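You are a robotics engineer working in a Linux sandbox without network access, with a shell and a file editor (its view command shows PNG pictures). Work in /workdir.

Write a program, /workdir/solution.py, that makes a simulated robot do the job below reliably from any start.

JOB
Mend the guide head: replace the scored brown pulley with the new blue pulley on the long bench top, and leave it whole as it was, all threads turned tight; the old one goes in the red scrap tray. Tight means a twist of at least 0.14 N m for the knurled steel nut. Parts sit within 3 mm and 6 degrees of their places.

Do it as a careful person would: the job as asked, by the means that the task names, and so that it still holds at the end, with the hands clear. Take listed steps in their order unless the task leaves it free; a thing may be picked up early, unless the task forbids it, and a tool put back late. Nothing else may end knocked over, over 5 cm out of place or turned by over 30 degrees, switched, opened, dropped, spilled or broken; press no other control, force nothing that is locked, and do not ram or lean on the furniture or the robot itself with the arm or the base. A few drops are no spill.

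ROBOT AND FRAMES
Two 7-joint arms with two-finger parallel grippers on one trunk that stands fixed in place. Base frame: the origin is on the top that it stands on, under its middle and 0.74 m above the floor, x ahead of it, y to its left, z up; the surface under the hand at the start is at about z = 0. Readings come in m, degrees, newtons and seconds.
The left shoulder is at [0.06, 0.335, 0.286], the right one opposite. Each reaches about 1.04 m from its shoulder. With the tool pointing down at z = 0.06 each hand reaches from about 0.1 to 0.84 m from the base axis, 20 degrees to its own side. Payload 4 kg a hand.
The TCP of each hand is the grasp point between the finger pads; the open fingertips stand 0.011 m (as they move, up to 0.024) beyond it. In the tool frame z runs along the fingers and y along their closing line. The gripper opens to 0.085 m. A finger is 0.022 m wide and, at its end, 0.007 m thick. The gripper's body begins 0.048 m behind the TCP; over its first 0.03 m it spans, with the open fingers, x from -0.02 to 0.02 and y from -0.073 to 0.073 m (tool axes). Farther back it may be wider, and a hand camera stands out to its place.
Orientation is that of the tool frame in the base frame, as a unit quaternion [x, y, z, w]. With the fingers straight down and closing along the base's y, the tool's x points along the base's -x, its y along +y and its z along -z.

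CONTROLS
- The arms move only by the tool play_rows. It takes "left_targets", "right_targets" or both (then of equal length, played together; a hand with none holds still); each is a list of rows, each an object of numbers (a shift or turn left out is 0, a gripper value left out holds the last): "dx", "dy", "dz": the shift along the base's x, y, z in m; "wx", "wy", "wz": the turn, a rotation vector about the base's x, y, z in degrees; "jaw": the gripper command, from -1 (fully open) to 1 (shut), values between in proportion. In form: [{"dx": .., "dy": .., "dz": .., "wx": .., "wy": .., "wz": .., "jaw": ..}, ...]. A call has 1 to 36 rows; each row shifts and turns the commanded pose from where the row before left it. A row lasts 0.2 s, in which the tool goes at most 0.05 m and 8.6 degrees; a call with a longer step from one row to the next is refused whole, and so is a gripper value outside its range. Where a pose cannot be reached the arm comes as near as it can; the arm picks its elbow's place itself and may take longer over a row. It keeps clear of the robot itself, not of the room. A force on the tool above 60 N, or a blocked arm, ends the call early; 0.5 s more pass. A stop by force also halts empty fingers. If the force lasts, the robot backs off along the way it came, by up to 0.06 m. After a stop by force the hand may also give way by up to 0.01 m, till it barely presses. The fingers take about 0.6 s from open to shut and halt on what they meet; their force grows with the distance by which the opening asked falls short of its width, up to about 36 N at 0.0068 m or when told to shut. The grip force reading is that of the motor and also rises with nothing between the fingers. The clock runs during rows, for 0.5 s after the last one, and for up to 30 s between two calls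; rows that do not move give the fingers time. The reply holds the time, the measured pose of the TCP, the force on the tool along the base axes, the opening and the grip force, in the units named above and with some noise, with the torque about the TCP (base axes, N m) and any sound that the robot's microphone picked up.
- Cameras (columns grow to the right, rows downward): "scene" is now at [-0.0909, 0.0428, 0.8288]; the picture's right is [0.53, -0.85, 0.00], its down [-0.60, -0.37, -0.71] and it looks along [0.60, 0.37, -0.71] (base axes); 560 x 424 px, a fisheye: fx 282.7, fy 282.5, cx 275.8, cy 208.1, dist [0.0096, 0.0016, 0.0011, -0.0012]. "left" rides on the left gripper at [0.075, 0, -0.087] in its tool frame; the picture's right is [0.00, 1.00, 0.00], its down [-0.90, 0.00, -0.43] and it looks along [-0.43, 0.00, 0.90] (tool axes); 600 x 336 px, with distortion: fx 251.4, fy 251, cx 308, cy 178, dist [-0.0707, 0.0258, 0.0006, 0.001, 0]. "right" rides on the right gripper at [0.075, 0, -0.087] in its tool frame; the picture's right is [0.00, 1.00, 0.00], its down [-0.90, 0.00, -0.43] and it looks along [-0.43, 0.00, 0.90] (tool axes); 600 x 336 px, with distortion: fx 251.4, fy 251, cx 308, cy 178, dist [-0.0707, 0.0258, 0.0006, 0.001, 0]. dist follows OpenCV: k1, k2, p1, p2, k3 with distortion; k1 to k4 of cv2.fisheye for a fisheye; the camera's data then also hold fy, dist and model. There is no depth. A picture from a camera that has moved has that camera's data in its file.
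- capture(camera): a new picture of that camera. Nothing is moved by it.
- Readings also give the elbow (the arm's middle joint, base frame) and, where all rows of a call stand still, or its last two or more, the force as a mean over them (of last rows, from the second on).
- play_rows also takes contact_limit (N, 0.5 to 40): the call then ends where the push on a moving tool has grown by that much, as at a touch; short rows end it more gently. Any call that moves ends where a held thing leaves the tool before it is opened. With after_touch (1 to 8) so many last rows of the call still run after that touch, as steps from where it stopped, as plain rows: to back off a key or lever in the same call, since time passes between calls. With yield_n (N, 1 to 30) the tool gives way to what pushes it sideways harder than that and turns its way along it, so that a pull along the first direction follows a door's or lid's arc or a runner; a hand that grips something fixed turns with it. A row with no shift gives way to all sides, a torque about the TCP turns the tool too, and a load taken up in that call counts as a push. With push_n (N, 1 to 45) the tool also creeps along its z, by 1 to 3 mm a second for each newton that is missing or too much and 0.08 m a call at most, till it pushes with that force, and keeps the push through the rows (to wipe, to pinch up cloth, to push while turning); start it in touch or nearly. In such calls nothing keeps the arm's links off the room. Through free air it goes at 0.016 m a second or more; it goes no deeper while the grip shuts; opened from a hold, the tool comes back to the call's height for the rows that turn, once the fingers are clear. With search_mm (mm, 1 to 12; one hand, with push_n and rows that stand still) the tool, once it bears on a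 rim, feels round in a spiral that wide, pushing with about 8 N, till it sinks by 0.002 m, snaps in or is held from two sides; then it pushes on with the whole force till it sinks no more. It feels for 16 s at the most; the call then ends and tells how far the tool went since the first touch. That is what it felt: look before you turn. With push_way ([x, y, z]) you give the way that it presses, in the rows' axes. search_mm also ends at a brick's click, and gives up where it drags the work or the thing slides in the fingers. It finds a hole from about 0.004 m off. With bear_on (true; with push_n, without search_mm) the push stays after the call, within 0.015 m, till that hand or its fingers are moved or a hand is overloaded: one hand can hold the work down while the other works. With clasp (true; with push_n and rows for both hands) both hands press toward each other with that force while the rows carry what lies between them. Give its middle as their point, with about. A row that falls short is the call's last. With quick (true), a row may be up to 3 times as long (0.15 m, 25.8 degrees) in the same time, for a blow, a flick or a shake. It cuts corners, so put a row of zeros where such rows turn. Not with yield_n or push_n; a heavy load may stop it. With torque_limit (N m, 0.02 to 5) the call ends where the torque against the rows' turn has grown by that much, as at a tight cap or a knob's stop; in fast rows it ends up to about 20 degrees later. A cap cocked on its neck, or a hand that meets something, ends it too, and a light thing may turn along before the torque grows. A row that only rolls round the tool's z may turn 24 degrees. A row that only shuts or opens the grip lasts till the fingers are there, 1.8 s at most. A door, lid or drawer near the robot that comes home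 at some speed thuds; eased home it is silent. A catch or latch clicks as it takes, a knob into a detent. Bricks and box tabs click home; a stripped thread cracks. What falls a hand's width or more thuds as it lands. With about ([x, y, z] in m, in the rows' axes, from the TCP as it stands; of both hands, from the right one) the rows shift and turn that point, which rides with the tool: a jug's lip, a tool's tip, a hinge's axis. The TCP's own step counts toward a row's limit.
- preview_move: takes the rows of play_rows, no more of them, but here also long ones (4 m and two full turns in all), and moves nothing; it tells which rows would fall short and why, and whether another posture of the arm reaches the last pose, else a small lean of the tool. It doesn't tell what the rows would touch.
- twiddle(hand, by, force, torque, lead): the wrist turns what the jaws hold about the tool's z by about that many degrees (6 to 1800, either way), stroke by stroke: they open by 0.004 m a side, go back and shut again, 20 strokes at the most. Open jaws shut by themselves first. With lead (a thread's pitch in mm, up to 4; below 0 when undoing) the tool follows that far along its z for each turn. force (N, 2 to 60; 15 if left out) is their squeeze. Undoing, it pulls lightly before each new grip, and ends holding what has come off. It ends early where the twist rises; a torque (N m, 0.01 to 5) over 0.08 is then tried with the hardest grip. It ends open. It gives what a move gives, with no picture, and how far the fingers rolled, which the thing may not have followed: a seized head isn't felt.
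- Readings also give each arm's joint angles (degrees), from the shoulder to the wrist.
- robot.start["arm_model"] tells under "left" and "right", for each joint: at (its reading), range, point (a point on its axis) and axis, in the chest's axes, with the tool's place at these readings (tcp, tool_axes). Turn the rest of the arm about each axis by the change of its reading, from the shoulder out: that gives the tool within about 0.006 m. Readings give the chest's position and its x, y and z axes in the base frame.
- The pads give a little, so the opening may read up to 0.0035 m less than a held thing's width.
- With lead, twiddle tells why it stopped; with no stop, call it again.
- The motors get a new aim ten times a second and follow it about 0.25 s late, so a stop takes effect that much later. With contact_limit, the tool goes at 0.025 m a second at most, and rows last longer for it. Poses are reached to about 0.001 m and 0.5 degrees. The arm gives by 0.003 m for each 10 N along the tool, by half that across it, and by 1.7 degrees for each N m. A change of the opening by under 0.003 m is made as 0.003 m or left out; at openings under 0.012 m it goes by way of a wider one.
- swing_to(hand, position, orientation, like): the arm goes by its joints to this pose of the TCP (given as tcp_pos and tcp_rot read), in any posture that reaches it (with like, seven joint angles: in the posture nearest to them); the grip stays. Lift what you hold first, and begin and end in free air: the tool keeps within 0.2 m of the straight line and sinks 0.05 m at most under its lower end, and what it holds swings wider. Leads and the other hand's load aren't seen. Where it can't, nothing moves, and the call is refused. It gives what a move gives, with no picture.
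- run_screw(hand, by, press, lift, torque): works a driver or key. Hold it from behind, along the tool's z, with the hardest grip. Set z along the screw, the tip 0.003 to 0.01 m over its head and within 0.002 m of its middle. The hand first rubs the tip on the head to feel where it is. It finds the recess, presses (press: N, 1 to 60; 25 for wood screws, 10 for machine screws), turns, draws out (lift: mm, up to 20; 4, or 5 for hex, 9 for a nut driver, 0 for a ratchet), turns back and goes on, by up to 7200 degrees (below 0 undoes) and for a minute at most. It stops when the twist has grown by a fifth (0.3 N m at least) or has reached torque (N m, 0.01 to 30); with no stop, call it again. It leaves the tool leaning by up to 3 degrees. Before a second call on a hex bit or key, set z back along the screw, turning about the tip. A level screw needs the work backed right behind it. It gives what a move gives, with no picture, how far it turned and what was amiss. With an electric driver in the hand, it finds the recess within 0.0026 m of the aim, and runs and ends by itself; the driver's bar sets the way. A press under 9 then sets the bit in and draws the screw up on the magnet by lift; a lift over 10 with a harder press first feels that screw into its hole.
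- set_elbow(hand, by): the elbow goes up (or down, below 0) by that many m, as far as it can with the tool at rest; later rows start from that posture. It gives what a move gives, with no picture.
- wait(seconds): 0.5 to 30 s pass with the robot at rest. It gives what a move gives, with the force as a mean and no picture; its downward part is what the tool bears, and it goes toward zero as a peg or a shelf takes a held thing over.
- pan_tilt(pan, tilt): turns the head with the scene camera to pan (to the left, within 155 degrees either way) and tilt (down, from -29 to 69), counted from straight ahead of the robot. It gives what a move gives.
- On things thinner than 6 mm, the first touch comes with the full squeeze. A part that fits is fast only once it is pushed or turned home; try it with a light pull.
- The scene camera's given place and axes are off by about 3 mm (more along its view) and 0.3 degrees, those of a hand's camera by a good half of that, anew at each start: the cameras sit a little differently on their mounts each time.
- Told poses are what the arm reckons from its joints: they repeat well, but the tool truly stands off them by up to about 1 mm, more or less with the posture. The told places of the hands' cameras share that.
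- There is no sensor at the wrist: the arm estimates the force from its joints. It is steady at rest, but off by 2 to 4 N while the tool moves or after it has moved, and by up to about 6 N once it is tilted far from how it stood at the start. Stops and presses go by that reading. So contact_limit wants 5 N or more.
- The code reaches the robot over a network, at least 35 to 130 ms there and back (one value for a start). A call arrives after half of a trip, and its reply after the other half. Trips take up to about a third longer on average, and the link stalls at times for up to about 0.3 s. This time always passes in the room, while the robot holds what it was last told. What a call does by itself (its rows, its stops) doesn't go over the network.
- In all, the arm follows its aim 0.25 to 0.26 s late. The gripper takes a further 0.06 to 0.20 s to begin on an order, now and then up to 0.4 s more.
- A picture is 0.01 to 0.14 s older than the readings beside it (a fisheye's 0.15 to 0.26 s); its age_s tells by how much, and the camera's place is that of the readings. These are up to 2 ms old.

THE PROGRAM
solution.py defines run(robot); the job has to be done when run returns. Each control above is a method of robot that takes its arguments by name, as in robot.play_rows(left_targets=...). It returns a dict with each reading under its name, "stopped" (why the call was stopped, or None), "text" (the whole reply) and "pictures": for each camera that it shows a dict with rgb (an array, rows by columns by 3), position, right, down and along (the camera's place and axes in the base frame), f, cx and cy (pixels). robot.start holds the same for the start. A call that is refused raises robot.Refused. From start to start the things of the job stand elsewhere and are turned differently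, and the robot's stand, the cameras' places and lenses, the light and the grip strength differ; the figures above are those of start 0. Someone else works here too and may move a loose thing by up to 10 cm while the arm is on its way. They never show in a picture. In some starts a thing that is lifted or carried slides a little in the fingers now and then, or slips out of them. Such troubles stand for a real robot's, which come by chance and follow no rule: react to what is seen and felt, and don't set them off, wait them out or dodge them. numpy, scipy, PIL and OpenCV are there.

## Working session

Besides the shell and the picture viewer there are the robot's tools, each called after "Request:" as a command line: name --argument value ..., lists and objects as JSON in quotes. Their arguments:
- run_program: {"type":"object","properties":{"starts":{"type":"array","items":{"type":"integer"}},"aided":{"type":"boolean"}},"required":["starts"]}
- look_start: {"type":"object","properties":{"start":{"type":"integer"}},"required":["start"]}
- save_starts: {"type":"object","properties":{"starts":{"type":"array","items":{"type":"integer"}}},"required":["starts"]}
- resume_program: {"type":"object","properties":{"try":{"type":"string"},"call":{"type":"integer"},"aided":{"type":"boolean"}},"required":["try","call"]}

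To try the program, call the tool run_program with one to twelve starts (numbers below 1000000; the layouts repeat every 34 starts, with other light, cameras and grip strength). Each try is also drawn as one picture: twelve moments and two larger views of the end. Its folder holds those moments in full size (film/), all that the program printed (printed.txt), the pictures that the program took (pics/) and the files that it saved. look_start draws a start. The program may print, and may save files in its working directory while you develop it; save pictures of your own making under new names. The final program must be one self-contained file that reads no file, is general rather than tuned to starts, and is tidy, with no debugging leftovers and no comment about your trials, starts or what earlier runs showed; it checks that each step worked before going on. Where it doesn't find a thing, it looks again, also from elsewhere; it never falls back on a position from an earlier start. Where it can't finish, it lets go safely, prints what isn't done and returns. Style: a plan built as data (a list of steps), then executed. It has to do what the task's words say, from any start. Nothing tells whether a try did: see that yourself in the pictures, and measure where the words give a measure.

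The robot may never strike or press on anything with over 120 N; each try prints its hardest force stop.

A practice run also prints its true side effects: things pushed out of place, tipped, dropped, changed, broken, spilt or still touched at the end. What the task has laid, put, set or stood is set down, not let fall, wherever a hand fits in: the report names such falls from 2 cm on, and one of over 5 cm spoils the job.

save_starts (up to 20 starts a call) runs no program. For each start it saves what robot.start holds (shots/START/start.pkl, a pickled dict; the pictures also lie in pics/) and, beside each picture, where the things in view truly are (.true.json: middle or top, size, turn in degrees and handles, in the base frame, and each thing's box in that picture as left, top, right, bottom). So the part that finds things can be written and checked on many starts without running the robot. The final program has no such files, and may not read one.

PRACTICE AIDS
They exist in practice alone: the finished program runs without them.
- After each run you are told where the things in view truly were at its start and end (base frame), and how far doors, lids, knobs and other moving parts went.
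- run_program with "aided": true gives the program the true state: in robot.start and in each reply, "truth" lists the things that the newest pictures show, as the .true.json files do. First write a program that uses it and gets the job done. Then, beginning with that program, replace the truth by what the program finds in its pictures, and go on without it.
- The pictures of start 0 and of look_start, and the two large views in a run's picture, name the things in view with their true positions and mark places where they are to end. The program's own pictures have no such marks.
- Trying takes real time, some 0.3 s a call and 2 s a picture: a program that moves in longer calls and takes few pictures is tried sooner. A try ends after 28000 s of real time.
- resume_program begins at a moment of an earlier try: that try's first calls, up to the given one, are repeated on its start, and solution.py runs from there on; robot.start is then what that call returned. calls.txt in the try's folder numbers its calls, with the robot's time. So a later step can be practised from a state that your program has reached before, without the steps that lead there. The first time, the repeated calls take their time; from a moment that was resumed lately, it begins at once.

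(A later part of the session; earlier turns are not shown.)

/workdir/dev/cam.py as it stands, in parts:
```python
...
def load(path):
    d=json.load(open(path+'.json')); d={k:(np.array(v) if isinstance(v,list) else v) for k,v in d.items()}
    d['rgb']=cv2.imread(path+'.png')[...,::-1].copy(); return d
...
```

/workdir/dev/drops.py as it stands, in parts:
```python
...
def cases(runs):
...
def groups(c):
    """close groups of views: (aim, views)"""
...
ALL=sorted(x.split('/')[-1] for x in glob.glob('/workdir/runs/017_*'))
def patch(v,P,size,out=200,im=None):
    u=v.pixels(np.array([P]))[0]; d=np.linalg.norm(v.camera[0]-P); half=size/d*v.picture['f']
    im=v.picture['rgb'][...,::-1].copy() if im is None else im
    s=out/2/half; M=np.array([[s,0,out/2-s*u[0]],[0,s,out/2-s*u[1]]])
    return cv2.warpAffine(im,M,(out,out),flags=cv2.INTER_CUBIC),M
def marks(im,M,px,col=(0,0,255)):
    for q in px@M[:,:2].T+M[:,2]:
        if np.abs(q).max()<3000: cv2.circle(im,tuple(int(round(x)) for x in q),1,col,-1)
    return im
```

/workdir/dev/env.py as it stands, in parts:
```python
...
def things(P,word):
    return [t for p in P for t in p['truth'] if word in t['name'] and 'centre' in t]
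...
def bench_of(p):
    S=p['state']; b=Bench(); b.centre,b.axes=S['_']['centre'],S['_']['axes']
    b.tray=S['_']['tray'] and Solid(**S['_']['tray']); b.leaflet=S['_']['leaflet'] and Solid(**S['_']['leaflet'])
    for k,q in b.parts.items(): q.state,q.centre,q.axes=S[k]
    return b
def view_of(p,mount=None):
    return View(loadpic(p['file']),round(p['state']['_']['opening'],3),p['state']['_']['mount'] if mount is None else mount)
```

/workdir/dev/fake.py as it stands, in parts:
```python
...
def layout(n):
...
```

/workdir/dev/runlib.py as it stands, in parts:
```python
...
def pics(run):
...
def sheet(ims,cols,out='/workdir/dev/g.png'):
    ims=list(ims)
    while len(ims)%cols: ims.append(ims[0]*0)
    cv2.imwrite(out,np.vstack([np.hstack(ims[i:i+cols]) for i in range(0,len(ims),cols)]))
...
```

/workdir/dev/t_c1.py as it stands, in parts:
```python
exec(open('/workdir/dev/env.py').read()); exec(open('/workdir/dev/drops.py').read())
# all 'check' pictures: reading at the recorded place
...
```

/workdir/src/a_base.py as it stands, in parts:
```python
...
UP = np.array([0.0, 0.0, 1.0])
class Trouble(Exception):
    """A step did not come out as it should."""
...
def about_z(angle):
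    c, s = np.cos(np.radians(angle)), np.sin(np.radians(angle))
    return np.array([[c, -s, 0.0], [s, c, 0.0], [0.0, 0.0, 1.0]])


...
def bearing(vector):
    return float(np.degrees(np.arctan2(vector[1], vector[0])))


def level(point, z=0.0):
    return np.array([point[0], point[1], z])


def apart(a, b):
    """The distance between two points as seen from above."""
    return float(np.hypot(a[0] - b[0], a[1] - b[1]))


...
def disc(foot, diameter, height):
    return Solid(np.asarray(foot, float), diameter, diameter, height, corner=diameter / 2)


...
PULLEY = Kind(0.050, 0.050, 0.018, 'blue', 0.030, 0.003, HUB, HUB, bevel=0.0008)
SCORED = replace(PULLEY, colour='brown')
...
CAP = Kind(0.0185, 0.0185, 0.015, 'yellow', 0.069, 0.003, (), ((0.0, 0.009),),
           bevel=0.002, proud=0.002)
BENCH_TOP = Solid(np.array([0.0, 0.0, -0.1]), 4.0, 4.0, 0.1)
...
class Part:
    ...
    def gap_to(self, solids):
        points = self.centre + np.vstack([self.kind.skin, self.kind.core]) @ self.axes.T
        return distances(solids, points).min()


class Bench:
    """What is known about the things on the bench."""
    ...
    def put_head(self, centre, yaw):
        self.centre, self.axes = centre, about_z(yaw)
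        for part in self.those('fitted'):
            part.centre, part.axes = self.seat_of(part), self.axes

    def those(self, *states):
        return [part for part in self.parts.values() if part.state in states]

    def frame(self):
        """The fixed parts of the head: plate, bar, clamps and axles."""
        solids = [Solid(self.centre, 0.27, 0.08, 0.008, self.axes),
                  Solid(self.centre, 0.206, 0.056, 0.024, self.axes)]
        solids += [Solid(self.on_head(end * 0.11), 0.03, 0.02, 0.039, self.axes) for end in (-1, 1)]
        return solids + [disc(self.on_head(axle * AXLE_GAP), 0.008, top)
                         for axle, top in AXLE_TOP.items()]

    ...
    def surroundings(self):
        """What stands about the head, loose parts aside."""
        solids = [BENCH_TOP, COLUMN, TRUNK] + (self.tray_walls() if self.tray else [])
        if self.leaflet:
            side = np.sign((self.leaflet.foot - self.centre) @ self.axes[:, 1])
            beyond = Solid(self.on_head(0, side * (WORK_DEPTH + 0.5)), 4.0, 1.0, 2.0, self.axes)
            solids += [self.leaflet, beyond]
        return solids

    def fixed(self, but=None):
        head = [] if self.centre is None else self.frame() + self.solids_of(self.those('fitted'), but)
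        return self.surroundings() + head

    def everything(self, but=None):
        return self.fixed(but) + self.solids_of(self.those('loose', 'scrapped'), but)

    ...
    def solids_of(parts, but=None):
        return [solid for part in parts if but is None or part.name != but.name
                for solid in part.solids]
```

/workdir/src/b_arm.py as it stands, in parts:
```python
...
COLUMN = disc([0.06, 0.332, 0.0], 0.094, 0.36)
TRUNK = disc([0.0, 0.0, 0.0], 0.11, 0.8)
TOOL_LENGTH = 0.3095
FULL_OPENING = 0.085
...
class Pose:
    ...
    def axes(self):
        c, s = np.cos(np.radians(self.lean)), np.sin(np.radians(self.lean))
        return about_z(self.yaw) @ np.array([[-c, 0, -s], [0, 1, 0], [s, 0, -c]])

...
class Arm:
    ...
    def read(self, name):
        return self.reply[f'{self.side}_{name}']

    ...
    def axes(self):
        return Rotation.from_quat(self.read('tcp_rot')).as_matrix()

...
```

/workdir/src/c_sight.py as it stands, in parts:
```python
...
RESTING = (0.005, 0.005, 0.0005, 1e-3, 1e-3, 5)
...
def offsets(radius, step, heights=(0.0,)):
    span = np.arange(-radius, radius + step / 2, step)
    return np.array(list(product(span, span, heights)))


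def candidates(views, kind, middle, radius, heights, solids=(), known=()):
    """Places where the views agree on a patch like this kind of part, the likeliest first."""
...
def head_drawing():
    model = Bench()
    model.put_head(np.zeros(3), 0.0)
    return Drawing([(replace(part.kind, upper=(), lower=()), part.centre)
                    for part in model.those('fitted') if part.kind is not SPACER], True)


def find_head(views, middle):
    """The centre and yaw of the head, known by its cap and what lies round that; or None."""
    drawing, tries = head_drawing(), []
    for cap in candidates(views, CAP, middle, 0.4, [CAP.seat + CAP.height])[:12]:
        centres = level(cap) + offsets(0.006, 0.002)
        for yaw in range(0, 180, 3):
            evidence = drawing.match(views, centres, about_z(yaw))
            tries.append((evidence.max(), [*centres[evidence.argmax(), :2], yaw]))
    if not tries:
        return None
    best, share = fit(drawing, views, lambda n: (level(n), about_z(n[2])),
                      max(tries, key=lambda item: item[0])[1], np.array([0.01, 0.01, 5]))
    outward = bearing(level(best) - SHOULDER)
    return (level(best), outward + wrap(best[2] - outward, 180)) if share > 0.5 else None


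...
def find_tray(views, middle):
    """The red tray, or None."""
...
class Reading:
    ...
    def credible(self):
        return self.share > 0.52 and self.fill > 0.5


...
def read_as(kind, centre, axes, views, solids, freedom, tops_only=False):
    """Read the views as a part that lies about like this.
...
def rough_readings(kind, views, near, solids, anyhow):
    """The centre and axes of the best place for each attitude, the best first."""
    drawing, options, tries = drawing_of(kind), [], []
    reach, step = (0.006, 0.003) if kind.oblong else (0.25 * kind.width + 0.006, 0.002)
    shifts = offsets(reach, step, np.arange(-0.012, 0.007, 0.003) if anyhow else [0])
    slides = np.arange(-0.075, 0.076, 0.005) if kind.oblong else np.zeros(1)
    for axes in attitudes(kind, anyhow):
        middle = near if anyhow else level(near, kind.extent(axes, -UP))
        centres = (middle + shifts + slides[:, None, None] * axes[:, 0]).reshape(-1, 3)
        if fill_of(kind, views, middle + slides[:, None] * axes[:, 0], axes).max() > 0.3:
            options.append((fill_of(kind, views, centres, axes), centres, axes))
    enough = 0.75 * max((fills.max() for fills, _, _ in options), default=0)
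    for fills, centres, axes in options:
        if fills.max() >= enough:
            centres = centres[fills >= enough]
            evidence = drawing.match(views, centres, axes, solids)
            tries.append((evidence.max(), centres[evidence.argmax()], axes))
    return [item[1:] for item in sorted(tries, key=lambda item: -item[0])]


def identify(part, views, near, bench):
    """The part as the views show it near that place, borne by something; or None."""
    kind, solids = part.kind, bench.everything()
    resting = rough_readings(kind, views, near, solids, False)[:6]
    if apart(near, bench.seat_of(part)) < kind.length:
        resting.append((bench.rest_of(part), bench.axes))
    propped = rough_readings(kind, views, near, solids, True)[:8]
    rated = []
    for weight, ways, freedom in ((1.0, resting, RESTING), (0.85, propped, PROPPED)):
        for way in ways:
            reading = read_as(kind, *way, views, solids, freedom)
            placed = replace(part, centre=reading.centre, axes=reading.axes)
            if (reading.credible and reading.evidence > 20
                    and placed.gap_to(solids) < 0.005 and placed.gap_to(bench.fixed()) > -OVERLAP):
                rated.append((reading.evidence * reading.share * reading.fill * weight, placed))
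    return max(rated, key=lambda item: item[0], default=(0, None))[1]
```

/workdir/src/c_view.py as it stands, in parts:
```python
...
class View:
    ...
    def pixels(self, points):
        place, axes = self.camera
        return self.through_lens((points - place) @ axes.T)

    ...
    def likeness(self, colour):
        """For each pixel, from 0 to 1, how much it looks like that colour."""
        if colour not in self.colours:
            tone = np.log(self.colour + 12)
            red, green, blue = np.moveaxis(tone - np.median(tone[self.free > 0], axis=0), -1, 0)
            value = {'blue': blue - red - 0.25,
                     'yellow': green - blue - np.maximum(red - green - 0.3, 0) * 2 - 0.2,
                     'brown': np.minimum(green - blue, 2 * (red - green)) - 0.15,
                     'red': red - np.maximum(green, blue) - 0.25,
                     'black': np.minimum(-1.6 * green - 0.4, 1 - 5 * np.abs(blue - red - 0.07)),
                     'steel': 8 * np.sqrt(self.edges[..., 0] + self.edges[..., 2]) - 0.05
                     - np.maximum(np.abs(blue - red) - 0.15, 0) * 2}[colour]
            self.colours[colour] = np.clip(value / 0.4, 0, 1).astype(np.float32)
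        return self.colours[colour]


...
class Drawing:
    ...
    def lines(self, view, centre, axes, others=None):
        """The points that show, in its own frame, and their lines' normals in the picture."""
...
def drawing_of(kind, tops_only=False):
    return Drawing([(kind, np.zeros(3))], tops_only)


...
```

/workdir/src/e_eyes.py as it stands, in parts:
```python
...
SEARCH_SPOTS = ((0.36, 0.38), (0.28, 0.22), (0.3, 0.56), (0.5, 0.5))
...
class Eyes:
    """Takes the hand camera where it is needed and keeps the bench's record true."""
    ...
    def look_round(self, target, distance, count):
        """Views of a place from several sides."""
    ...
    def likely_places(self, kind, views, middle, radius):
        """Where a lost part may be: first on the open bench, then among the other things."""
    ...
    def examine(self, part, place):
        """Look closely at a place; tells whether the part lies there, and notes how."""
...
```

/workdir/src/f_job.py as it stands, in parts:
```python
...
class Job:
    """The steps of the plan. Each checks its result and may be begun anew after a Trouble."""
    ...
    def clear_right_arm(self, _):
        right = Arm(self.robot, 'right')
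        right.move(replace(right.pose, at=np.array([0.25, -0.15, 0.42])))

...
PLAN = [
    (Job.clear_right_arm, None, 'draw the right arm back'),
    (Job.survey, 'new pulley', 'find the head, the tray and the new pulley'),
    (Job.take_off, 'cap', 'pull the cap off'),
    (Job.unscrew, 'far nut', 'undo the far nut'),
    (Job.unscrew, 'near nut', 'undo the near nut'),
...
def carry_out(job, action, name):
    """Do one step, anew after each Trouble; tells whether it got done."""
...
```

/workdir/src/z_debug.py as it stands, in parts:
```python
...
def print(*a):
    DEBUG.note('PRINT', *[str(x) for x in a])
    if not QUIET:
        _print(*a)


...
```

View /workdir/dev/g.png

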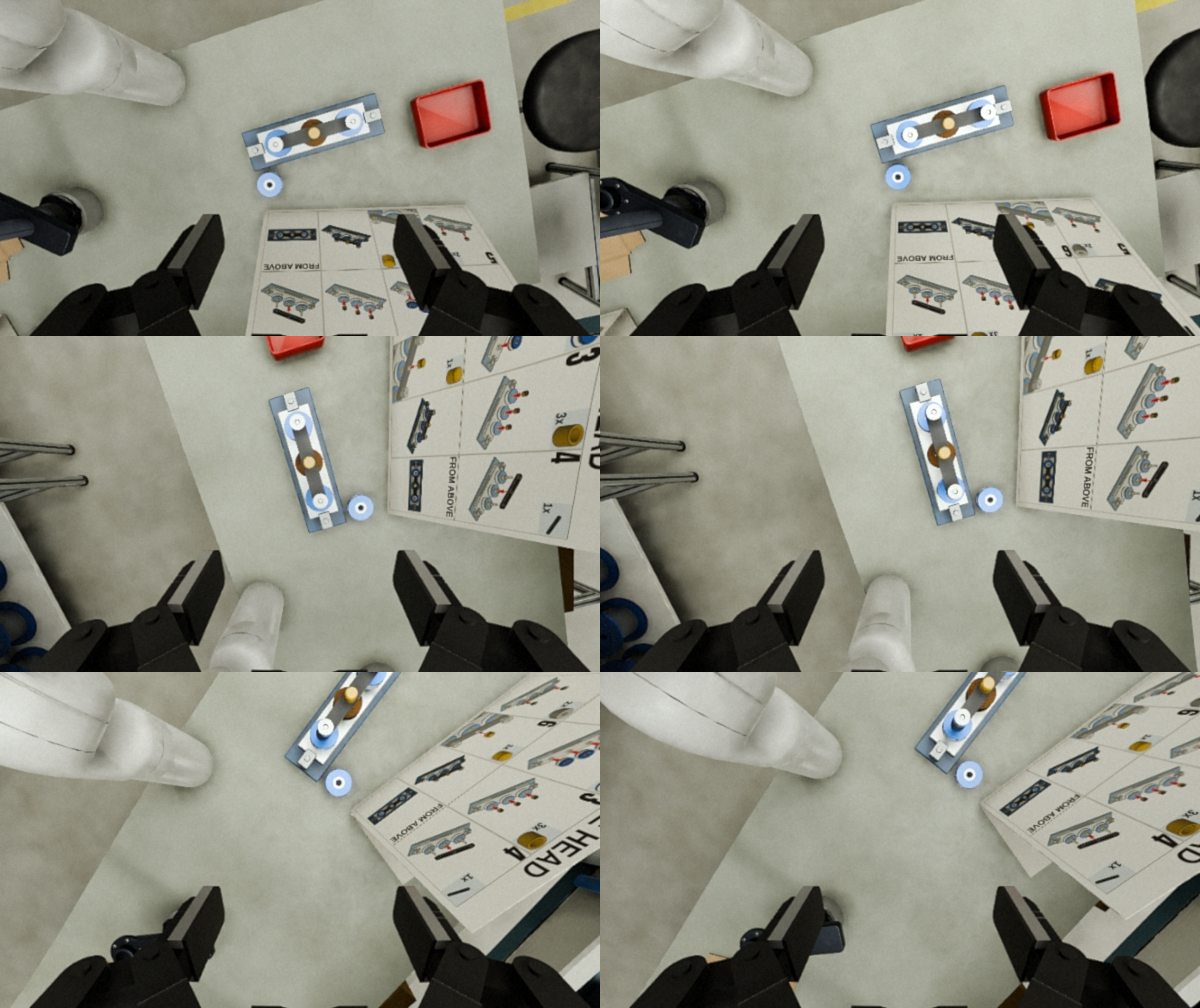

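```bash
cd /workdir && cat > dev/t_s1.py <<'E'
exec(open('/workdir/dev/env.py').read())
RR=sorted(x.split('/')[-2] for x in glob.glob('/workdir/runs/*/pics.pkl'))
for r in RR:
    try: P=pics(r)
    except Exception as e: print(r,'skip'); continue
    if not P or 'survey_head' not in P[0]['tag'] or not P[0]['truth']: print(r,'no',P and P[0]['tag']); continue
    V=[view_of(p) for p in P[:2]]
    c=level(things(P[:2],'bridge')[0]['centre'])
    tone=np.log(V[0].colour+12); med=np.median(tone[V[0].free>0],axis=0)
    out=[]
    for kind,z in((CAP,0.084),(SCORED,0.048)):
        C=candidates(V,kind,level(SEARCH_SPOTS[0]),0.4,[z])
        d=[apart(x,c) for x in C]
        k=[i for i,x in enumerate(d) if x<0.02]
        out.append((k[0],round(d[k[0]]*1e3,1)) if k else None)
    print(r,(med-med[1]).round(2),med[1].round(2),out)
E
python3 dev/t_s1.py
```

```text
014_start0 no scene
015_start1 no scene
015_start10 no scene
015_start12 no scene
015_start15 no scene
015_start18 no scene
015_start2 no scene
015_start21 no scene
015_start24 no scene
015_start27 no scene
015_start33 no scene
015_start5 no scene
015_start9 no scene
016_start12 [-0.01  0.   -0.05] 4.91 [(0, 2.2), (0, 1.4)]
017_start34 [ 0.03  0.   -0.05] 5.23 [(0, 13.0), (0, 5.1)]
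017_start39 [ 0.05  0.   -0.12] 5.01 [(0, 14.9), (0, 2.2)]
017_start44 [ 0.01  0.   -0.06] 4.93 [(0, 2.2), (0, 1.4)]
017_start53 [ 0.02  0.   -0.12] 4.93 [(0, 10.6), (0, 1.4)]
017_start58 [-0.01  0.   -0.03] 4.86 [(0, 1.4), (0, 2.2)]
017_start61 [ 0.03  0.   -0.06] 5.01 [(0, 9.2), (0, 3.6)]
018_start12 [-0.02  0.   -0.05] 4.91 [(0, 2.2), (0, 1.4)]
018_start3 [ 0.   0.  -0.1] 4.98 [(0, 12.8), (0, 4.1)]
018_start6 [ 0.01  0.   -0.1 ] 4.83 [(0, 6.4), (0, 2.2)]
020_start105 [-0.08  0.   -0.01] 5.01 [(0, 14.9), (0, 4.5)]
020_start106 [ 0.08  0.   -0.14] 5.07 [(0, 10.6), (0, 1.4)]
020_start107 [ 0.03  0.   -0.09] 5.1 [(0, 6.4), (0, 1.4)]
020_start108 [ 0.02  0.   -0.07] 5.2 [(0, 12.8), (0, 2.2)]
020_start109 [ 0.    0.   -0.09] 5.15 [(0, 15.3), (0, 2.2)]
020_start110 [-0.05  0.   -0.03] 4.98 [(0, 1.4), (0, 1.4)]
020_start111 [-0.03  0.   -0.01] 5.02 [(1, 11.2), (0, 1.4)]
020_start112 [-0.08  0.   -0.04] 4.93 [(0, 2.2), (0, 2.2)]
020_start113 [-0.05  0.   -0.04] 5.12 [(0, 8.6), (0, 7.3)]
020_start114 [ 0.03  0.   -0.08] 4.79 [(0, 8.9), (0, 2.2)]
020_start115 [-0.03  0.   -0.04] 5.02 [(0, 8.6), (0, 1.4)]
020_start116 [-0.    0.   -0.05] 5.14 [(0, 14.9), (0, 4.5)]
```

```bash
cd /workdir && python3 - <<'E'
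import re
p='src/c_view.py'; s=open(p).read()
s=s.replace("""            tone = np.log(self.colour + 12)
            red, green, blue = np.moveaxis(tone - np.median(tone[self.free > 0], axis=0), -1, 0)
""","""            tone = np.log(self.colour + 12)
            shown = tone[self.free > 0]
            vividness = np.ptp(shown, axis=1)
            grey = np.median(shown[vividness <= max(0.35, np.quantile(vividness, 0.2))], axis=0)
            red, green, blue = np.moveaxis(tone - grey, -1, 0)
""")
open(p,'w').write(s)
p='src/c_sight.py'; s=open(p).read()
s=s.replace('''    """The centre and yaw of the head, known by its cap and what lies round that; or None."""
    drawing, tries = head_drawing(), []
    for cap in candidates(views, CAP, middle, 0.4, [CAP.seat + CAP.height])[:12]:
        centres = level(cap) + offsets(0.006, 0.002)
''','''    """The centre and yaw of the head, known by its brown pulley and what lies round that; or None."""
    drawing, tries = head_drawing(), []
    for pulley in candidates(views, SCORED, middle, 0.4, [SCORED.seat + SCORED.height])[:6]:
        centres = level(pulley) + offsets(0.01, 0.002)
''')
open(p,'w').write(s)
E
cat > dev/t_s2.py <<'E'
exec(open('/workdir/dev/env.py').read())
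from multiprocessing import Pool
RR=sorted(x.split('/')[-2] for x in glob.glob('/workdir/runs/*/pics.pkl'))
def one(r):
    try: P=pics(r)
    except Exception as e: return
    if not P or 'survey_head' not in P[0]['tag'] or not P[0]['truth']: return
    V=[view_of(p) for p in P[:2]]
    c=level(things(P[:2],'bridge')[0]['centre'])
    f=find_head(V,level(SEARCH_SPOTS[0]))
    if not f: return f'{r} NONE'
    b=Bench(); b.put_head(*f)
    t=find_tray(V,b.centre); T=[x for p in P for x in p['truth'] if 'tray' in x['name'] or 'scrap' in x['name']]
    tc=[x for x in T if 'centre' in x or 'top' in x]
    e=Eyes.__new__(Eyes); e.bench=b; b.tray=t
    pl=e.likely_places(PULLEY,V,b.centre,0.45)[0]
    n=[x for x in things(P[:2],'blue') if x['centre'][2]<0.02]
    d=[round(apart(x,n[0]['centre'])*1e3) for x in pl[:3]] if n else 'unseen'
    return f"{r} {((f[0]-c)*1e3).round(1)} {f[1]:.1f} tray {t and ((t.foot-b.centre)@b.axes).round(3)} {t and round(bearing(t.axes[:,0]))} new {d}"
with Pool(2) as p:
    for o in p.imap(one,RR):
        if o: print(o,flush=True)
E
python3 dev/t_s2.py; python3 dev/t_c1.py 020
```

```text
016_start12 [-1.2  0.5  0. ] 44.9 tray [ 0.258 -0.039  0.   ] 45 new [14]
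017_start34 [3.3 0.8 0. ] 44.9 tray [ 0.261 -0.04   0.   ] 45 new [2, 216, 197]
017_start39 [-0.6  1.2  0. ] 44.8 tray [0.08  0.102 0.   ] 54 new [1, 282]
017_start44 [-1.   1.7  0. ] 44.7 tray [ 0.26 -0.04  0.  ] 45 new [6, 336]
017_start53 [0.4 0.4 0. ] 45.2 tray [ 0.259 -0.039  0.   ] 45 new [4, 345]
017_start58 [ 0.7 -0.1  0. ] 44.8 tray [ 0.261 -0.039  0.   ] 45 new [4, 247, 294]
017_start61 [-0.5 -0.3  0. ] 45.1 tray [ 0.261 -0.041  0.   ] 45 new [3, 416, 402]
018_start12 [-1.2  0.7  0. ] 44.9 tray [ 0.257 -0.038  0.   ] 45 new [15]
018_start3 [-2.4 -0.3  0. ] 44.8 tray [ 0.261 -0.039  0.   ] 45 new [4, 476, 422]
018_start6 [-1.4  1.8  0. ] 44.9 tray [ 0.258 -0.039  0.   ] 45 new [3, 535]
020_start105 [-0.7  0.3  0. ] 44.9 tray [ 0.258 -0.039  0.   ] 45 new [5, 472, 419]
020_start106 [-1.7  0.7  0. ] 45.2 tray [ 0.259 -0.039  0.   ] 45 new [6, 482]
020_start107 [-0.5  0.6  0. ] 44.9 tray [0.08  0.102 0.   ] 54 new [1]
020_start108 [-0.1 -0.3  0. ] 44.8 tray [ 0.257 -0.039  0.   ] 45 new [1, 350, 362]
020_start109 [-0.2  0.9  0. ] 45.0 tray [ 0.258 -0.039  0.   ] 45 new [7]
020_start110 [-0.6 -0.5  0. ] 45.0 tray [ 0.259 -0.038  0.   ] 45 new [8, 317, 270]
020_start111 [-1.4 -0.9  0. ] 45.0 tray [ 0.259 -0.038  0.   ] 45 new [3, 441, 521]
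020_start112 [-0.8  3.3  0. ] 45.0 tray [ 0.261 -0.04   0.   ] 45 new [6, 338]
020_start113 [-5.2  3.   0. ] 45.1 tray [ 0.259 -0.039  0.   ] 45 new [8, 552]
020_start114 [0.5 2.3 0. ] 45.0 tray [ 0.26  -0.039  0.   ] 45 new [15]
020_start115 [-0.9 -0.8  0. ] 45.0 tray [ 0.259 -0.038  0.   ] 45 new [4, 504, 302]
020_start116 [-1.5  0.7  0. ] 44.8 tray [ 0.259 -0.04   0.   ] 45 new [4, 547]
('bridge', 'fitted', True) 5 min [ 0.89  0.95 32.23  0.43] med [ 0.93  0.95 33.22  0.87] max [ 0.96  0.96 33.45  1.77]
('bridge', 'loose', True) 7 min [ 0.92  0.93 28.07  0.21] med [ 1.    0.96 34.65  0.57] max [ 1.    0.96 35.56  1.32]
('cap', 'fitted', True) 5 min [ 0.79  0.92 11.68  0.14] med [ 0.83  0.92 11.77  0.31] max [ 0.92  0.92 12.07  0.94]
('cap', 'loose', True) 5 min [ 0.92  0.86 10.12  0.13] med [ 1.    0.92 10.87  0.77] max [ 1.    0.92 11.3   0.91]
('nut', 'fitted', True) 10 min [ 0.65  1.   12.93  0.08] med [ 0.75  1.   16.35  0.6 ] max [ 0.85  1.   18.46  1.04]
('nut', 'loose', True) 11 min [ 1.    1.   23.39  0.47] med [ 1.    1.   24.55  0.64] max [ 1.    1.   25.45  1.52]
('pulley', 'fitted', True) 11 min [ 0.8   0.56 28.41  0.27] med [ 0.83  0.79 32.74  0.72] max [ 0.89  0.88 34.86  1.54]
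('pulley', 'loose', True) 20 min [ 0.73  0.69 40.85  0.25] med [ 0.96  0.88 44.6   0.63] max [ 1.    0.92 46.5   1.69]
('spacer', 'fitted', True) 11 min [0.72 0.31 7.32 0.27] med [ 0.87  0.47 12.49  0.67] max [ 0.97  0.61 15.59  1.32]
('spacer', 'loose', False) 6 min [0.27 0.13 2.8  0.  ] med [0.39 0.34 4.21 0.  ] max [0.7  0.75 5.29 0.  ]
('spacer', 'loose', True) 19 min [ 0.88  0.3  12.14  0.13] med [ 1.    0.51 24.28  0.65] max [ 1.    0.92 25.78  1.49]
```

```bash
cd /workdir && grep -vE '^   [0-9]+ t|PIC' runs/020_start116/log.txt | sed -n '/STEP fit new/,/STEP fit spacer/p' | cut -c1-220
```

```text
STEP fit new pulley
TROUBLE reach_for there is no room to take the new pulley
PRINT there is no room to take the new pulley
 V identify <new pulley lost [-0.0029, 0.2265, 0.0086] t0> -> <new pulley lost [-0.0037, 0.2267, 0.0089] t0> cpu1.1
 E search <new pulley loose [-0.0037, 0.2267, 0.0089] t0> -> None cpu2.0
  TRUE new pulley err mm [0.3, -0.3, -0.1] tilt 0 est 0
 H reach_for <new pulley loose [-0.0037, 0.2267, 0.0089] t0> -> G([-0.0067, 0.2216, 0.0266] y-300 l-25) w0.050 rest-25 tilt0.0 True cpu0.0
 E check <new pulley loose [-0.0035, 0.2266, 0.0089] t0> -> True cpu0.1
  TRUE new pulley err mm [0.5, -0.4, -0.1] tilt 0 est 0
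 H close_on <new pulley loose [-0.0035, 0.2266, 0.0089] t0> G([-0.0065, 0.2215, 0.0266] y-300 l-25) w0.050 rest-25 tilt0.0 True -> None cpu0.0
TROUBLE approach there is no clear way for the arm
PRINT there is no clear way for the arm
TROUBLE approach there is no clear way for the arm
PRINT there is no clear way for the arm
TROUBLE approach there is no clear way for the arm
PRINT there is no clear way for the arm
TROUBLE approach there is no clear way for the arm
PRINT there is no clear way for the arm
 H lower_to ([-0.0069, 0.2223, 0.0] y-300 l-25) -> 0.0264 cpu0.0
 V identify <new pulley lost [-0.0036, 0.2275, 0.0087] t0> -> <new pulley lost [-0.0035, 0.227, 0.0084] t0> cpu0.6
 E search <new pulley loose [-0.0035, 0.227, 0.0084] t0> -> None cpu1.4
  TRUE new pulley err mm [0.5, -1.0, -0.6] tilt 0 est 0
TROUBLE reach_for there is no room to take the new pulley
PRINT there is no room to take the new pulley
 V identify <new pulley lost [-0.0035, 0.227, 0.0084] t0> -> <new pulley lost [-0.0035, 0.2273, 0.0086] t0> cpu0.9
 E search <new pulley loose [-0.0035, 0.2273, 0.0086] t0> -> None cpu1.4
  TRUE new pulley err mm [0.5, -0.7, -0.4] tilt 0 est 0
 H reach_for <new pulley loose [-0.0035, 0.2273, 0.0086] t0> -> G([-0.0065, 0.2222, 0.0263] y-300 l-25) w0.050 rest-25 tilt0.0 True cpu0.0
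 E check <new pulley loose [-0.0037, 0.2274, 0.0086] t0> -> True cpu0.0
  TRUE new pulley err mm [0.3, -0.6, -0.4] tilt 0 est 0
 H close_on <new pulley loose [-0.0037, 0.2274, 0.0086] t0> G([-0.0066, 0.2223, 0.0263] y-300 l-25) w0.050 rest-25 tilt0.0 True -> None cpu0.0
TROUBLE approach there is no clear way for the arm
PRINT there is no clear way for the arm
TROUBLE approach there is no clear way for the arm
PRINT there is no clear way for the arm
TROUBLE approach there is no clear way for the arm
PRINT there is no clear way for the arm
TROUBLE approach there is no clear way for the arm
PRINT there is no clear way for the arm
 H lower_to ([-0.0067, 0.2225, 0.0] y-300 l-25) -> 0.027 cpu0.0
 V identify <new pulley lost [-0.0031, 0.2279, 0.0093] t0> -> <new pulley lost [-0.0031, 0.2275, 0.0084] t0> cpu0.6
 E search <new pulley loose [-0.0031, 0.2275, 0.0084] t0> -> None cpu1.4
  TRUE new pulley err mm [-0.1, -0.5, -0.6] tilt 0 est 0
 H reach_for <new pulley loose [-0.0031, 0.2275, 0.0084] t0> -> G([0.0033, 0.2212, 0.0256] y-225 l-40) w0.050 rest-40 tilt0.0 True cpu0.4
 E check <new pulley loose [-0.0027, 0.2276, 0.0084] t0> -> True cpu0.0
  TRUE new pulley err mm [0.3, -0.4, -0.6] tilt 0 est 0
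 H close_on <new pulley loose [-0.0027, 0.2276, 0.0084] t0> G([0.0037, 0.2212, 0.0256] y-225 l-40) w0.050 rest-40 tilt0.0 True -> None cpu0.0
 H approach  -> ([0.269, 0.1691, 0.0262] y-135 l-40) cpu0.5
 H lower_to ([0.269, 0.1691, 0.0262] y-135 l-40) -> -0.0001 cpu0.0
 H reach_for <new pulley loose [0.2627, 0.1623, 0.009] t0> -> G([0.2627, 0.1623, 0.024] y-135 l0) w0.050 rest0 tilt0.0 True cpu0.0
 E check <new pulley loose [0.2627, 0.1615, 0.009] t0> -> True cpu0.0
  TRUE new pulley err mm [0.7, -0.5, 0.0] tilt 0 est 0
 H close_on <new pulley loose [0.2627, 0.1615, 0.009] t0> G([0.2627, 0.1615, 0.024] y-135 l0) w0.050 rest0 tilt0.0 True -> None cpu0.0
 H approach  -> ([0.3335, 0.3465, 0.054] y-135 l0) cpu0.0
 H lower_to ([0.3335, 0.3465, 0.054] y-135 l0) -> -0.0003 cpu0.0
 E check <new pulley fitted [0.3335, 0.346, 0.039] t0> -> True cpu0.0
  TRUE new pulley err mm [1.5, -0.0, 0.0] tilt 0 est 0
STEP fit spacer
```

```bash
cd /workdir && python3 - <<'E'
def sub(p,a,b):
    s=open(p).read(); assert s.count(a)==1,(p,a,s.count(a)); open(p,'w').write(s.replace(a,b))
sub('src/c_sight.py',"return self.share > 0.52 and self.fill > 0.5","return self.share > 0.52")
sub('src/c_sight.py',"if (reading.credible and reading.evidence > 20\n","if (reading.credible and reading.fill > 0.25 and reading.evidence > 20\n")
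sub('src/c_sight.py',"axes).max() > 0.3:","axes).max() > 0.2:")
sub('src/c_sight.py',"enough = 0.75 * max(","enough = (0.75 if kind.oblong else 0.5) * max(")
sub('src/a_base.py',"""        head = [] if self.centre is None else self.frame() + self.solids_of(self.those('fitted'), but)
        return self.surroundings() + head
""","""        if self.centre is None:
            return self.surroundings()
        return self.surroundings() + self.frame() + self.solids_of(self.those('fitted', 'scrapped'), but)
""")
sub('src/a_base.py',"self.solids_of(self.those('loose', 'scrapped'), but)","self.solids_of(self.those('loose'), but)")
sub('src/a_base.py',"[BENCH_TOP, COLUMN, TRUNK]","[BENCH_TOP, COLUMN, TRUNK, RIGHT_HAND]")
sub('src/b_arm.py',"TOOL_LENGTH =","RIGHT_HAND = disc([0.25, -0.15, 0.39], 0.22, 0.6)        # where it stands clear\nTOOL_LENGTH =")
sub('src/f_job.py',"at=np.array([0.25, -0.15, 0.42])","at=RIGHT_HAND.foot + 0.03 * UP")
E
python3 dev/t_d2.py; python3 dev/t_d2.py fake
```

```text
7:6 bridge t17 z0.02 n2 err [ -7.4   5.  -15.3] t6 43.4s
24:27 bridge t0 z0.005 n1 err [-1.3  0.4  2.9] t27 22.0s
49:3 near nut t49 z0.012 n3 None 11.4s
49:30 near nut t49 z0.012 n1 err [-18.7 -22.   -0.8] t90 3.7s
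4 of 66
5:3 near nut t90 z0.013 n1 err [-123.1  -30.6   -0.8] t90 3.8s
5:23 near nut t90 z0.013 n1 err [-123.   -30.7   -0.7] t90 3.4s
Still running in the background as job /tmp/bash_jobs.1000/9d0542e7d82b (pid 5634).
```

```bash
cd /workdir && cat > dev/t_lay.py <<'E'
exec(open('/workdir/dev/fake.py').read())
for n in range(34):
    job=layout(n); b=job.bench; q=lambda x:((x-b.centre)@b.axes)[:2].round(3)
    T=[t for c in('scene','left','right') for t in json.load(open(f'/workdir/shots/{n}/pics/000_{c}.true.json'))['things']]
    print(n,b.centre[:2],'new',q(b.parts['new pulley'].centre),b.parts['new pulley'].centre[:2].round(3),'seen' if [t for t in T if 'blue' in t['name'] and t['centre'][2]<.02] else 'UNSEEN','tray',q(b.tray.foot),'leaf',q(b.leaflet.foot),round(bearing(b.leaflet.axes[:,0])), sorted(set(t['name'] for t in T)-{'blue pulley','brass spacer','black bridge bar','knurled steel nut','yellow axle cap','scored brown pulley','leaflet'}))
E
python3 dev/t_lay.py
```

```text
0 [0.332 0.346] new [-0.026 -0.078] [0.369 0.272] seen tray [ 0.26 -0.04] leaf [ 0.018 -0.348] -131 ['head scrap', 'red scrap tray']
1 [0.332 0.346] new [-0.132  0.086] [0.178 0.313] seen tray [ 0.26 -0.04] leaf [ 0.039 -0.334] -123 ['head scrap', 'red scrap tray']
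2 [0.332 0.346] new [-0.292  0.095] [0.058 0.207] seen tray [ 0.26 -0.04] leaf [-0.085 -0.29 ] -127 ['head scrap', 'red scrap tray']
3 [0.332 0.346] new [-0.098  0.081] [0.206 0.334] seen tray [ 0.26 -0.04] leaf [-0.107 -0.31 ] -124 ['head scrap', 'red scrap tray']
4 [0.332 0.346] new [0.06  0.103] [0.302 0.461] seen tray [ 0.26 -0.04] leaf [-0.096 -0.282] -133 ['head scrap', 'red scrap tray']
5 [0.332 0.346] new [-0.109  0.096] [0.187 0.337] seen tray [0.081 0.103] leaf [ 0.074 -0.308] -142 ['head scrap', 'red scrap tray']
6 [0.332 0.346] new [-0.043  0.101] [0.23  0.387] seen tray [ 0.26 -0.04] leaf [ 0.082 -0.325] -128 ['head scrap', 'red scrap tray']
7 [0.368 0.382] new [-0.112 -0.072] [0.34  0.252] seen tray [ 0.26 -0.04] leaf [ 0.024 -0.322] -150 ['head scrap', 'red scrap tray']
8 [0.332 0.346] new [ 0.082 -0.078] [0.445 0.349] seen tray [ 0.26 -0.04] leaf [ 0.001 -0.307] -131 ['head scrap', 'red scrap tray']
9 [0.368 0.382] new [-0.267  0.083] [0.12  0.252] seen tray [ 0.26 -0.04] leaf [-0.075 -0.249] -117 ['head scrap', 'red scrap tray']
10 [0.297 0.382] new [ 0.036 -0.076] [0.376 0.354] seen tray [ 0.26 -0.04] leaf [-0.001 -0.343] -123 ['head scrap', 'red scrap tray']
11 [0.332 0.346] new [0.043 0.135] [0.267 0.472] seen tray [ 0.26 -0.04] leaf [ 0.01  -0.332] -130 ['head scrap', 'red scrap tray']
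12 [0.332 0.346] new [-0.235 -0.134] [0.261 0.085] seen tray [ 0.26 -0.04] leaf [ 0.084 -0.281] -138 ['head scrap', 'red scrap tray']
13 [0.332 0.346] new [-0.24   0.047] [0.129 0.209] seen tray [ 0.26 -0.04] leaf [-0.057 -0.332] -116 ['head scrap', 'red scrap tray']
14 [0.332 0.346] new [-0.278  0.064] [0.09  0.195] seen tray [ 0.26 -0.04] leaf [-0.062 -0.326] -139 ['head scrap', 'red scrap tray']
15 [0.332 0.417] new [-0.222  0.033] [0.152 0.283] seen tray [ 0.26 -0.04] leaf [ 0.084 -0.29 ] -143 ['head scrap', 'red scrap tray']
16 [0.332 0.346] new [ 0.006 -0.101] [0.408 0.279] seen tray [ 0.26 -0.04] leaf [ 0.056 -0.342] -139 ['head scrap', 'red scrap tray']
17 [0.332 0.417] new [-0.165 -0.027] [0.234 0.281] seen tray [ 0.26 -0.04] leaf [ 0.139 -0.315] -123 ['head scrap', 'red scrap tray']
18 [0.297 0.382] new [-0.178 -0.018] [0.184 0.243] seen tray [ 0.26 -0.04] leaf [ 0.106 -0.296] -145 ['head scrap', 'red scrap tray']
19 [0.332 0.346] new [-0.033 -0.064] [0.354 0.277] seen tray [ 0.26 -0.04] leaf [-0.079 -0.299] -144 ['head scrap', 'red scrap tray']
20 [0.332 0.346] new [-0.179 -0.019] [0.219 0.206] seen tray [ 0.26 -0.04] leaf [ 0.047 -0.312] -128 ['head scrap', 'red scrap tray']
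21 [0.332 0.346] new [-0.288  0.136] [0.032 0.238] seen tray [ 0.26 -0.04] leaf [-0.019 -0.317] -143 ['head scrap', 'red scrap tray']
22 [0.368 0.382] new [-0.221  0.039] [0.184 0.253] seen tray [ 0.26 -0.04] leaf [-0.075 -0.34 ] -137 ['head scrap', 'red scrap tray']
23 [0.332 0.346] new [-0.059  0.093] [0.225 0.37 ] seen tray [ 0.26 -0.04] leaf [ 0.026 -0.323] -135 ['head scrap', 'red scrap tray']
24 [0.368 0.382] new [ 0.052 -0.103] [0.477 0.346] seen tray [ 0.26 -0.04] leaf [-0.017 -0.347] -137 ['head scrap', 'red scrap tray']
25 [0.332 0.346] new [-0.046  0.078] [0.244 0.369] seen tray [ 0.26 -0.04] leaf [-0.048 -0.298] -124 ['head scrap', 'red scrap tray']
26 [0.332 0.346] new [0.04  0.083] [0.301 0.433] seen tray [ 0.26 -0.04] leaf [-0.087 -0.295] -127 ['head scrap', 'red scrap tray']
27 [0.332 0.417] new [-0.2  -0.05] [0.226 0.24 ] UNSEEN tray [ 0.26 -0.04] leaf [ 0.076 -0.332] -129 ['head scrap', 'red scrap tray']
28 [0.332 0.346] new [-0.18   0.036] [0.179 0.244] seen tray [ 0.26 -0.04] leaf [ 0.095 -0.295] -143 ['head scrap', 'red scrap tray']
29 [0.332 0.346] new [-0.146 -0.071] [0.279 0.193] seen tray [ 0.26 -0.04] leaf [-0.086 -0.296] -133 ['head scrap', 'red scrap tray']
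30 [0.332 0.346] new [-0.12   0.094] [0.181 0.328] seen tray [ 0.26 -0.04] leaf [-0.027 -0.294] -133 ['head scrap', 'red scrap tray']
31 [0.332 0.346] new [-0.037 -0.094] [0.372 0.253] seen tray [ 0.26 -0.04] leaf [-0.009 -0.354] -137 ['head scrap', 'red scrap tray']
32 [0.332 0.346] new [-0.167 -0.01 ] [0.221 0.221] seen tray [ 0.26 -0.04] leaf [-0.074 -0.306] -117 ['head scrap', 'red scrap tray']
33 [0.368 0.382] new [-0.096  0.147] [0.196 0.418] seen tray [ 0.26 -0.04] leaf [-0.12  -0.343] -123 ['head scrap', 'red scrap tray']
```

```bash
cd /workdir && cat > dev/t_cov.py <<'E'
# coverage: the new pulley moved anywhere within 10 cm; the planner alone has to fit it
exec(open('/workdir/dev/fake.py').read())
from multiprocessing import Pool
import io,contextlib
class R: Refused=ZeroDivisionError
def one(a):
    n,seed=a; rng=np.random.default_rng(seed+1000*n)
    job=layout(n); job.robot=R; b,h,e=job.bench,job.hand,job.eyes
    for act,name,_ in PLAN[2:8]: act(job,b.parts[name])
    p=b.parts['new pulley']; home=p.centre.copy(); out=[]; start=job.arm.pose; saved={k:(q.state,q.centre,q.axes) for k,q in b.parts.items()}
    for _ in range(int(os.environ.get('K',4))):
        for k,q in b.parts.items(): q.state,q.centre,q.axes=saved[k]
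        job.arm.pose=start; h.mishaps=[]; h.part=None
        while True:
            p.centre=home+rng.uniform(0.05,0.1)*about_z(rng.uniform(0,360))[:,0]
            if p.gap_to([s for s in b.everything(p) if s is not BENCH_TOP])>0.002 and ((p.centre-b.centre)@b.axes)[1]<0.2 and np.hypot(*p.centre[:2])>0.1: break
        at=p.centre.copy(); nv=[]
        def search(part,views=None):
            nv.append(len(e.look_round(part.centre,.18,3)))
            if nv[-1]<2: raise Trouble('no views')
            part.state='loose'
        e.search=search; p.state='lost'; t=time.time()
        f=io.StringIO()
        with contextlib.redirect_stdout(f): ok=carry_out(job,Job.fit,'new pulley')
        L=f.getvalue().split('\n')[:-1]
        out.append((ok,len(L),f"{n} {at[:2].round(3)} {((at-b.centre)@b.axes)[:2].round(3)} ok={ok} views{nv} {time.time()-t:.0f}s {sorted(set(L))} x{len(L)}"))
    return out
N=[int(x) for x in sys.argv[2:]] or range(34); a=m=k=0
with Pool(2) as pool:
    for o in pool.imap(one,[(n,int(sys.argv[1])) for n in N]):
        for ok,tr,l in o:
            a+=1; m+=not ok; k+=tr>0
            if tr or not ok: print(l,flush=True)
print(a,'cases',k,'with trouble',m,'failed')
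E
cat /tmp/bash_jobs.1000/9d0542e7d82b/stdout
```

```text
7:6 bridge t17 z0.02 n2 err [ -7.4   5.  -15.3] t6 43.4s
24:27 bridge t0 z0.005 n1 err [-1.3  0.4  2.9] t27 22.0s
49:3 near nut t49 z0.012 n3 None 11.4s
49:30 near nut t49 z0.012 n1 err [-18.7 -22.   -0.8] t90 3.7s
4 of 66
5:3 near nut t90 z0.013 n1 err [-123.1  -30.6   -0.8] t90 3.8s
5:23 near nut t90 z0.013 n1 err [-123.   -30.7   -0.7] t90 3.4s
```

```bash
cat /tmp/bash_jobs.1000/9d0542e7d82b/stdout; cd /workdir; timeout 560 python3 dev/t_cov.py 0
```

```text
7:6 bridge t17 z0.02 n2 err [ -7.4   5.  -15.3] t6 43.4s
24:27 bridge t0 z0.005 n1 err [-1.3  0.4  2.9] t27 22.0s
49:3 near nut t49 z0.012 n3 None 11.4s
49:30 near nut t49 z0.012 n1 err [-18.7 -22.   -0.8] t90 3.7s
4 of 66
5:3 near nut t90 z0.013 n1 err [-123.1  -30.6   -0.8] t90 3.8s
5:23 near nut t90 z0.013 n1 err [-123.   -30.7   -0.7] t90 3.4s
49:12 near nut t49 z0.012 n2 err [-17.9 -23.   -0.2] t90 7.2s
52:3 spacer t180 z0.006 n1 err [ 203.6 -144.6    3.2] t90 1.4s
53:3 spacer t90 z0.056 n1 err [148.6 -49.6 -46.7] t90 1.4s
5 of 110
2 [-0.025  0.259] [-0.313  0.191] ok=False views[1, 1, 1, 1, 1, 1] 5s ['no views'] x6
12 [0.28  0.006] [-0.277 -0.204] ok=True views[3, 3, 3] 7s ['there is no clear way for the arm', 'there is no room to take the new pulley'] x2
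21 [0.015 0.164] [-0.353  0.095] ok=False views[3, 3, 3, 3, 3, 3] 12s ['there is no clear way for the arm', 'there is no room to take the new pulley'] x9
21 [-0.046  0.219] [-0.357  0.178] ok=False views[1, 1, 1, 1, 1, 1] 5s ['no views'] x6
136 cases 4 with trouble 3 failed
```

```bash
cd /workdir && cat > dev/t_fp.py <<'E'
exec(open('/workdir/dev/env.py').read()); exec(open('/workdir/dev/drops.py').read())
C=cases(ALL); ims=[]
for arg in sys.argv[1:]:
    i,k0=map(int,arg.split(':')); c=C[i]
    for a,d,V,k in groups(c):
        if k!=k0: continue
        b=bench_of(c['pics'][0]); part=b.parts[c['name']]
        e=Eyes.__new__(Eyes); e.bench=b; e.look_round=lambda *a:V
        ok=e.examine(part,a); print(arg,ok,part.centre,part.tilt,{q.name:q.state for q in b.parts.values() if q.state!='fitted'})
        if ok:
            rd=read_as(part.kind,part.centre,part.axes,V,b.everything(part),RESTING); print(rd.share,rd.fill,rd.evidence)
        for v in (V+V)[:3]:
            im,M=patch(v,part.centre if ok else a,0.035,200); ims.append(im.copy())
            pts,_=drawing_of(part.kind).lines(v,part.centre,part.axes,b.everything(part)); marks(im,M,v.pixels(part.centre+pts@part.axes.T)); ims.append(im)
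sheet(ims,6)
E
python3 dev/t_fp.py 5:3 49:12 52:3 53:3
```

```text
5:3 True [0.3189 0.1564 0.0122] 90.00000071817477 {'new pulley': 'loose', 'near nut': 'loose', 'far nut': 'loose', 'cap': 'loose'}
0.5919117647058824 1.0 27.828043452928583
49:12 True [0.1171 0.328  0.0118] 90.00000022464977 {'new pulley': 'loose', 'near nut': 'loose', 'far nut': 'loose', 'cap': 'loose'}
0.717948717948718 1.0 20.178338465962575
52:3 True [0.4616 0.3594 0.0092] 89.99999975434774 {'new pulley': 'loose', 'spacer': 'loose', 'bridge': 'loose', 'near nut': 'loose', 'far nut': 'loose', 'cap': 'loose'}
0.5743589743589743 0.972973 57.670097513706835
53:3 True [0.4616 0.3594 0.0093] 89.99999973870395 {'new pulley': 'loose', 'spacer': 'loose', 'bridge': 'loose', 'near nut': 'loose', 'far nut': 'loose', 'cap': 'loose'}
0.5435897435897435 0.972973 52.417021824916844
```

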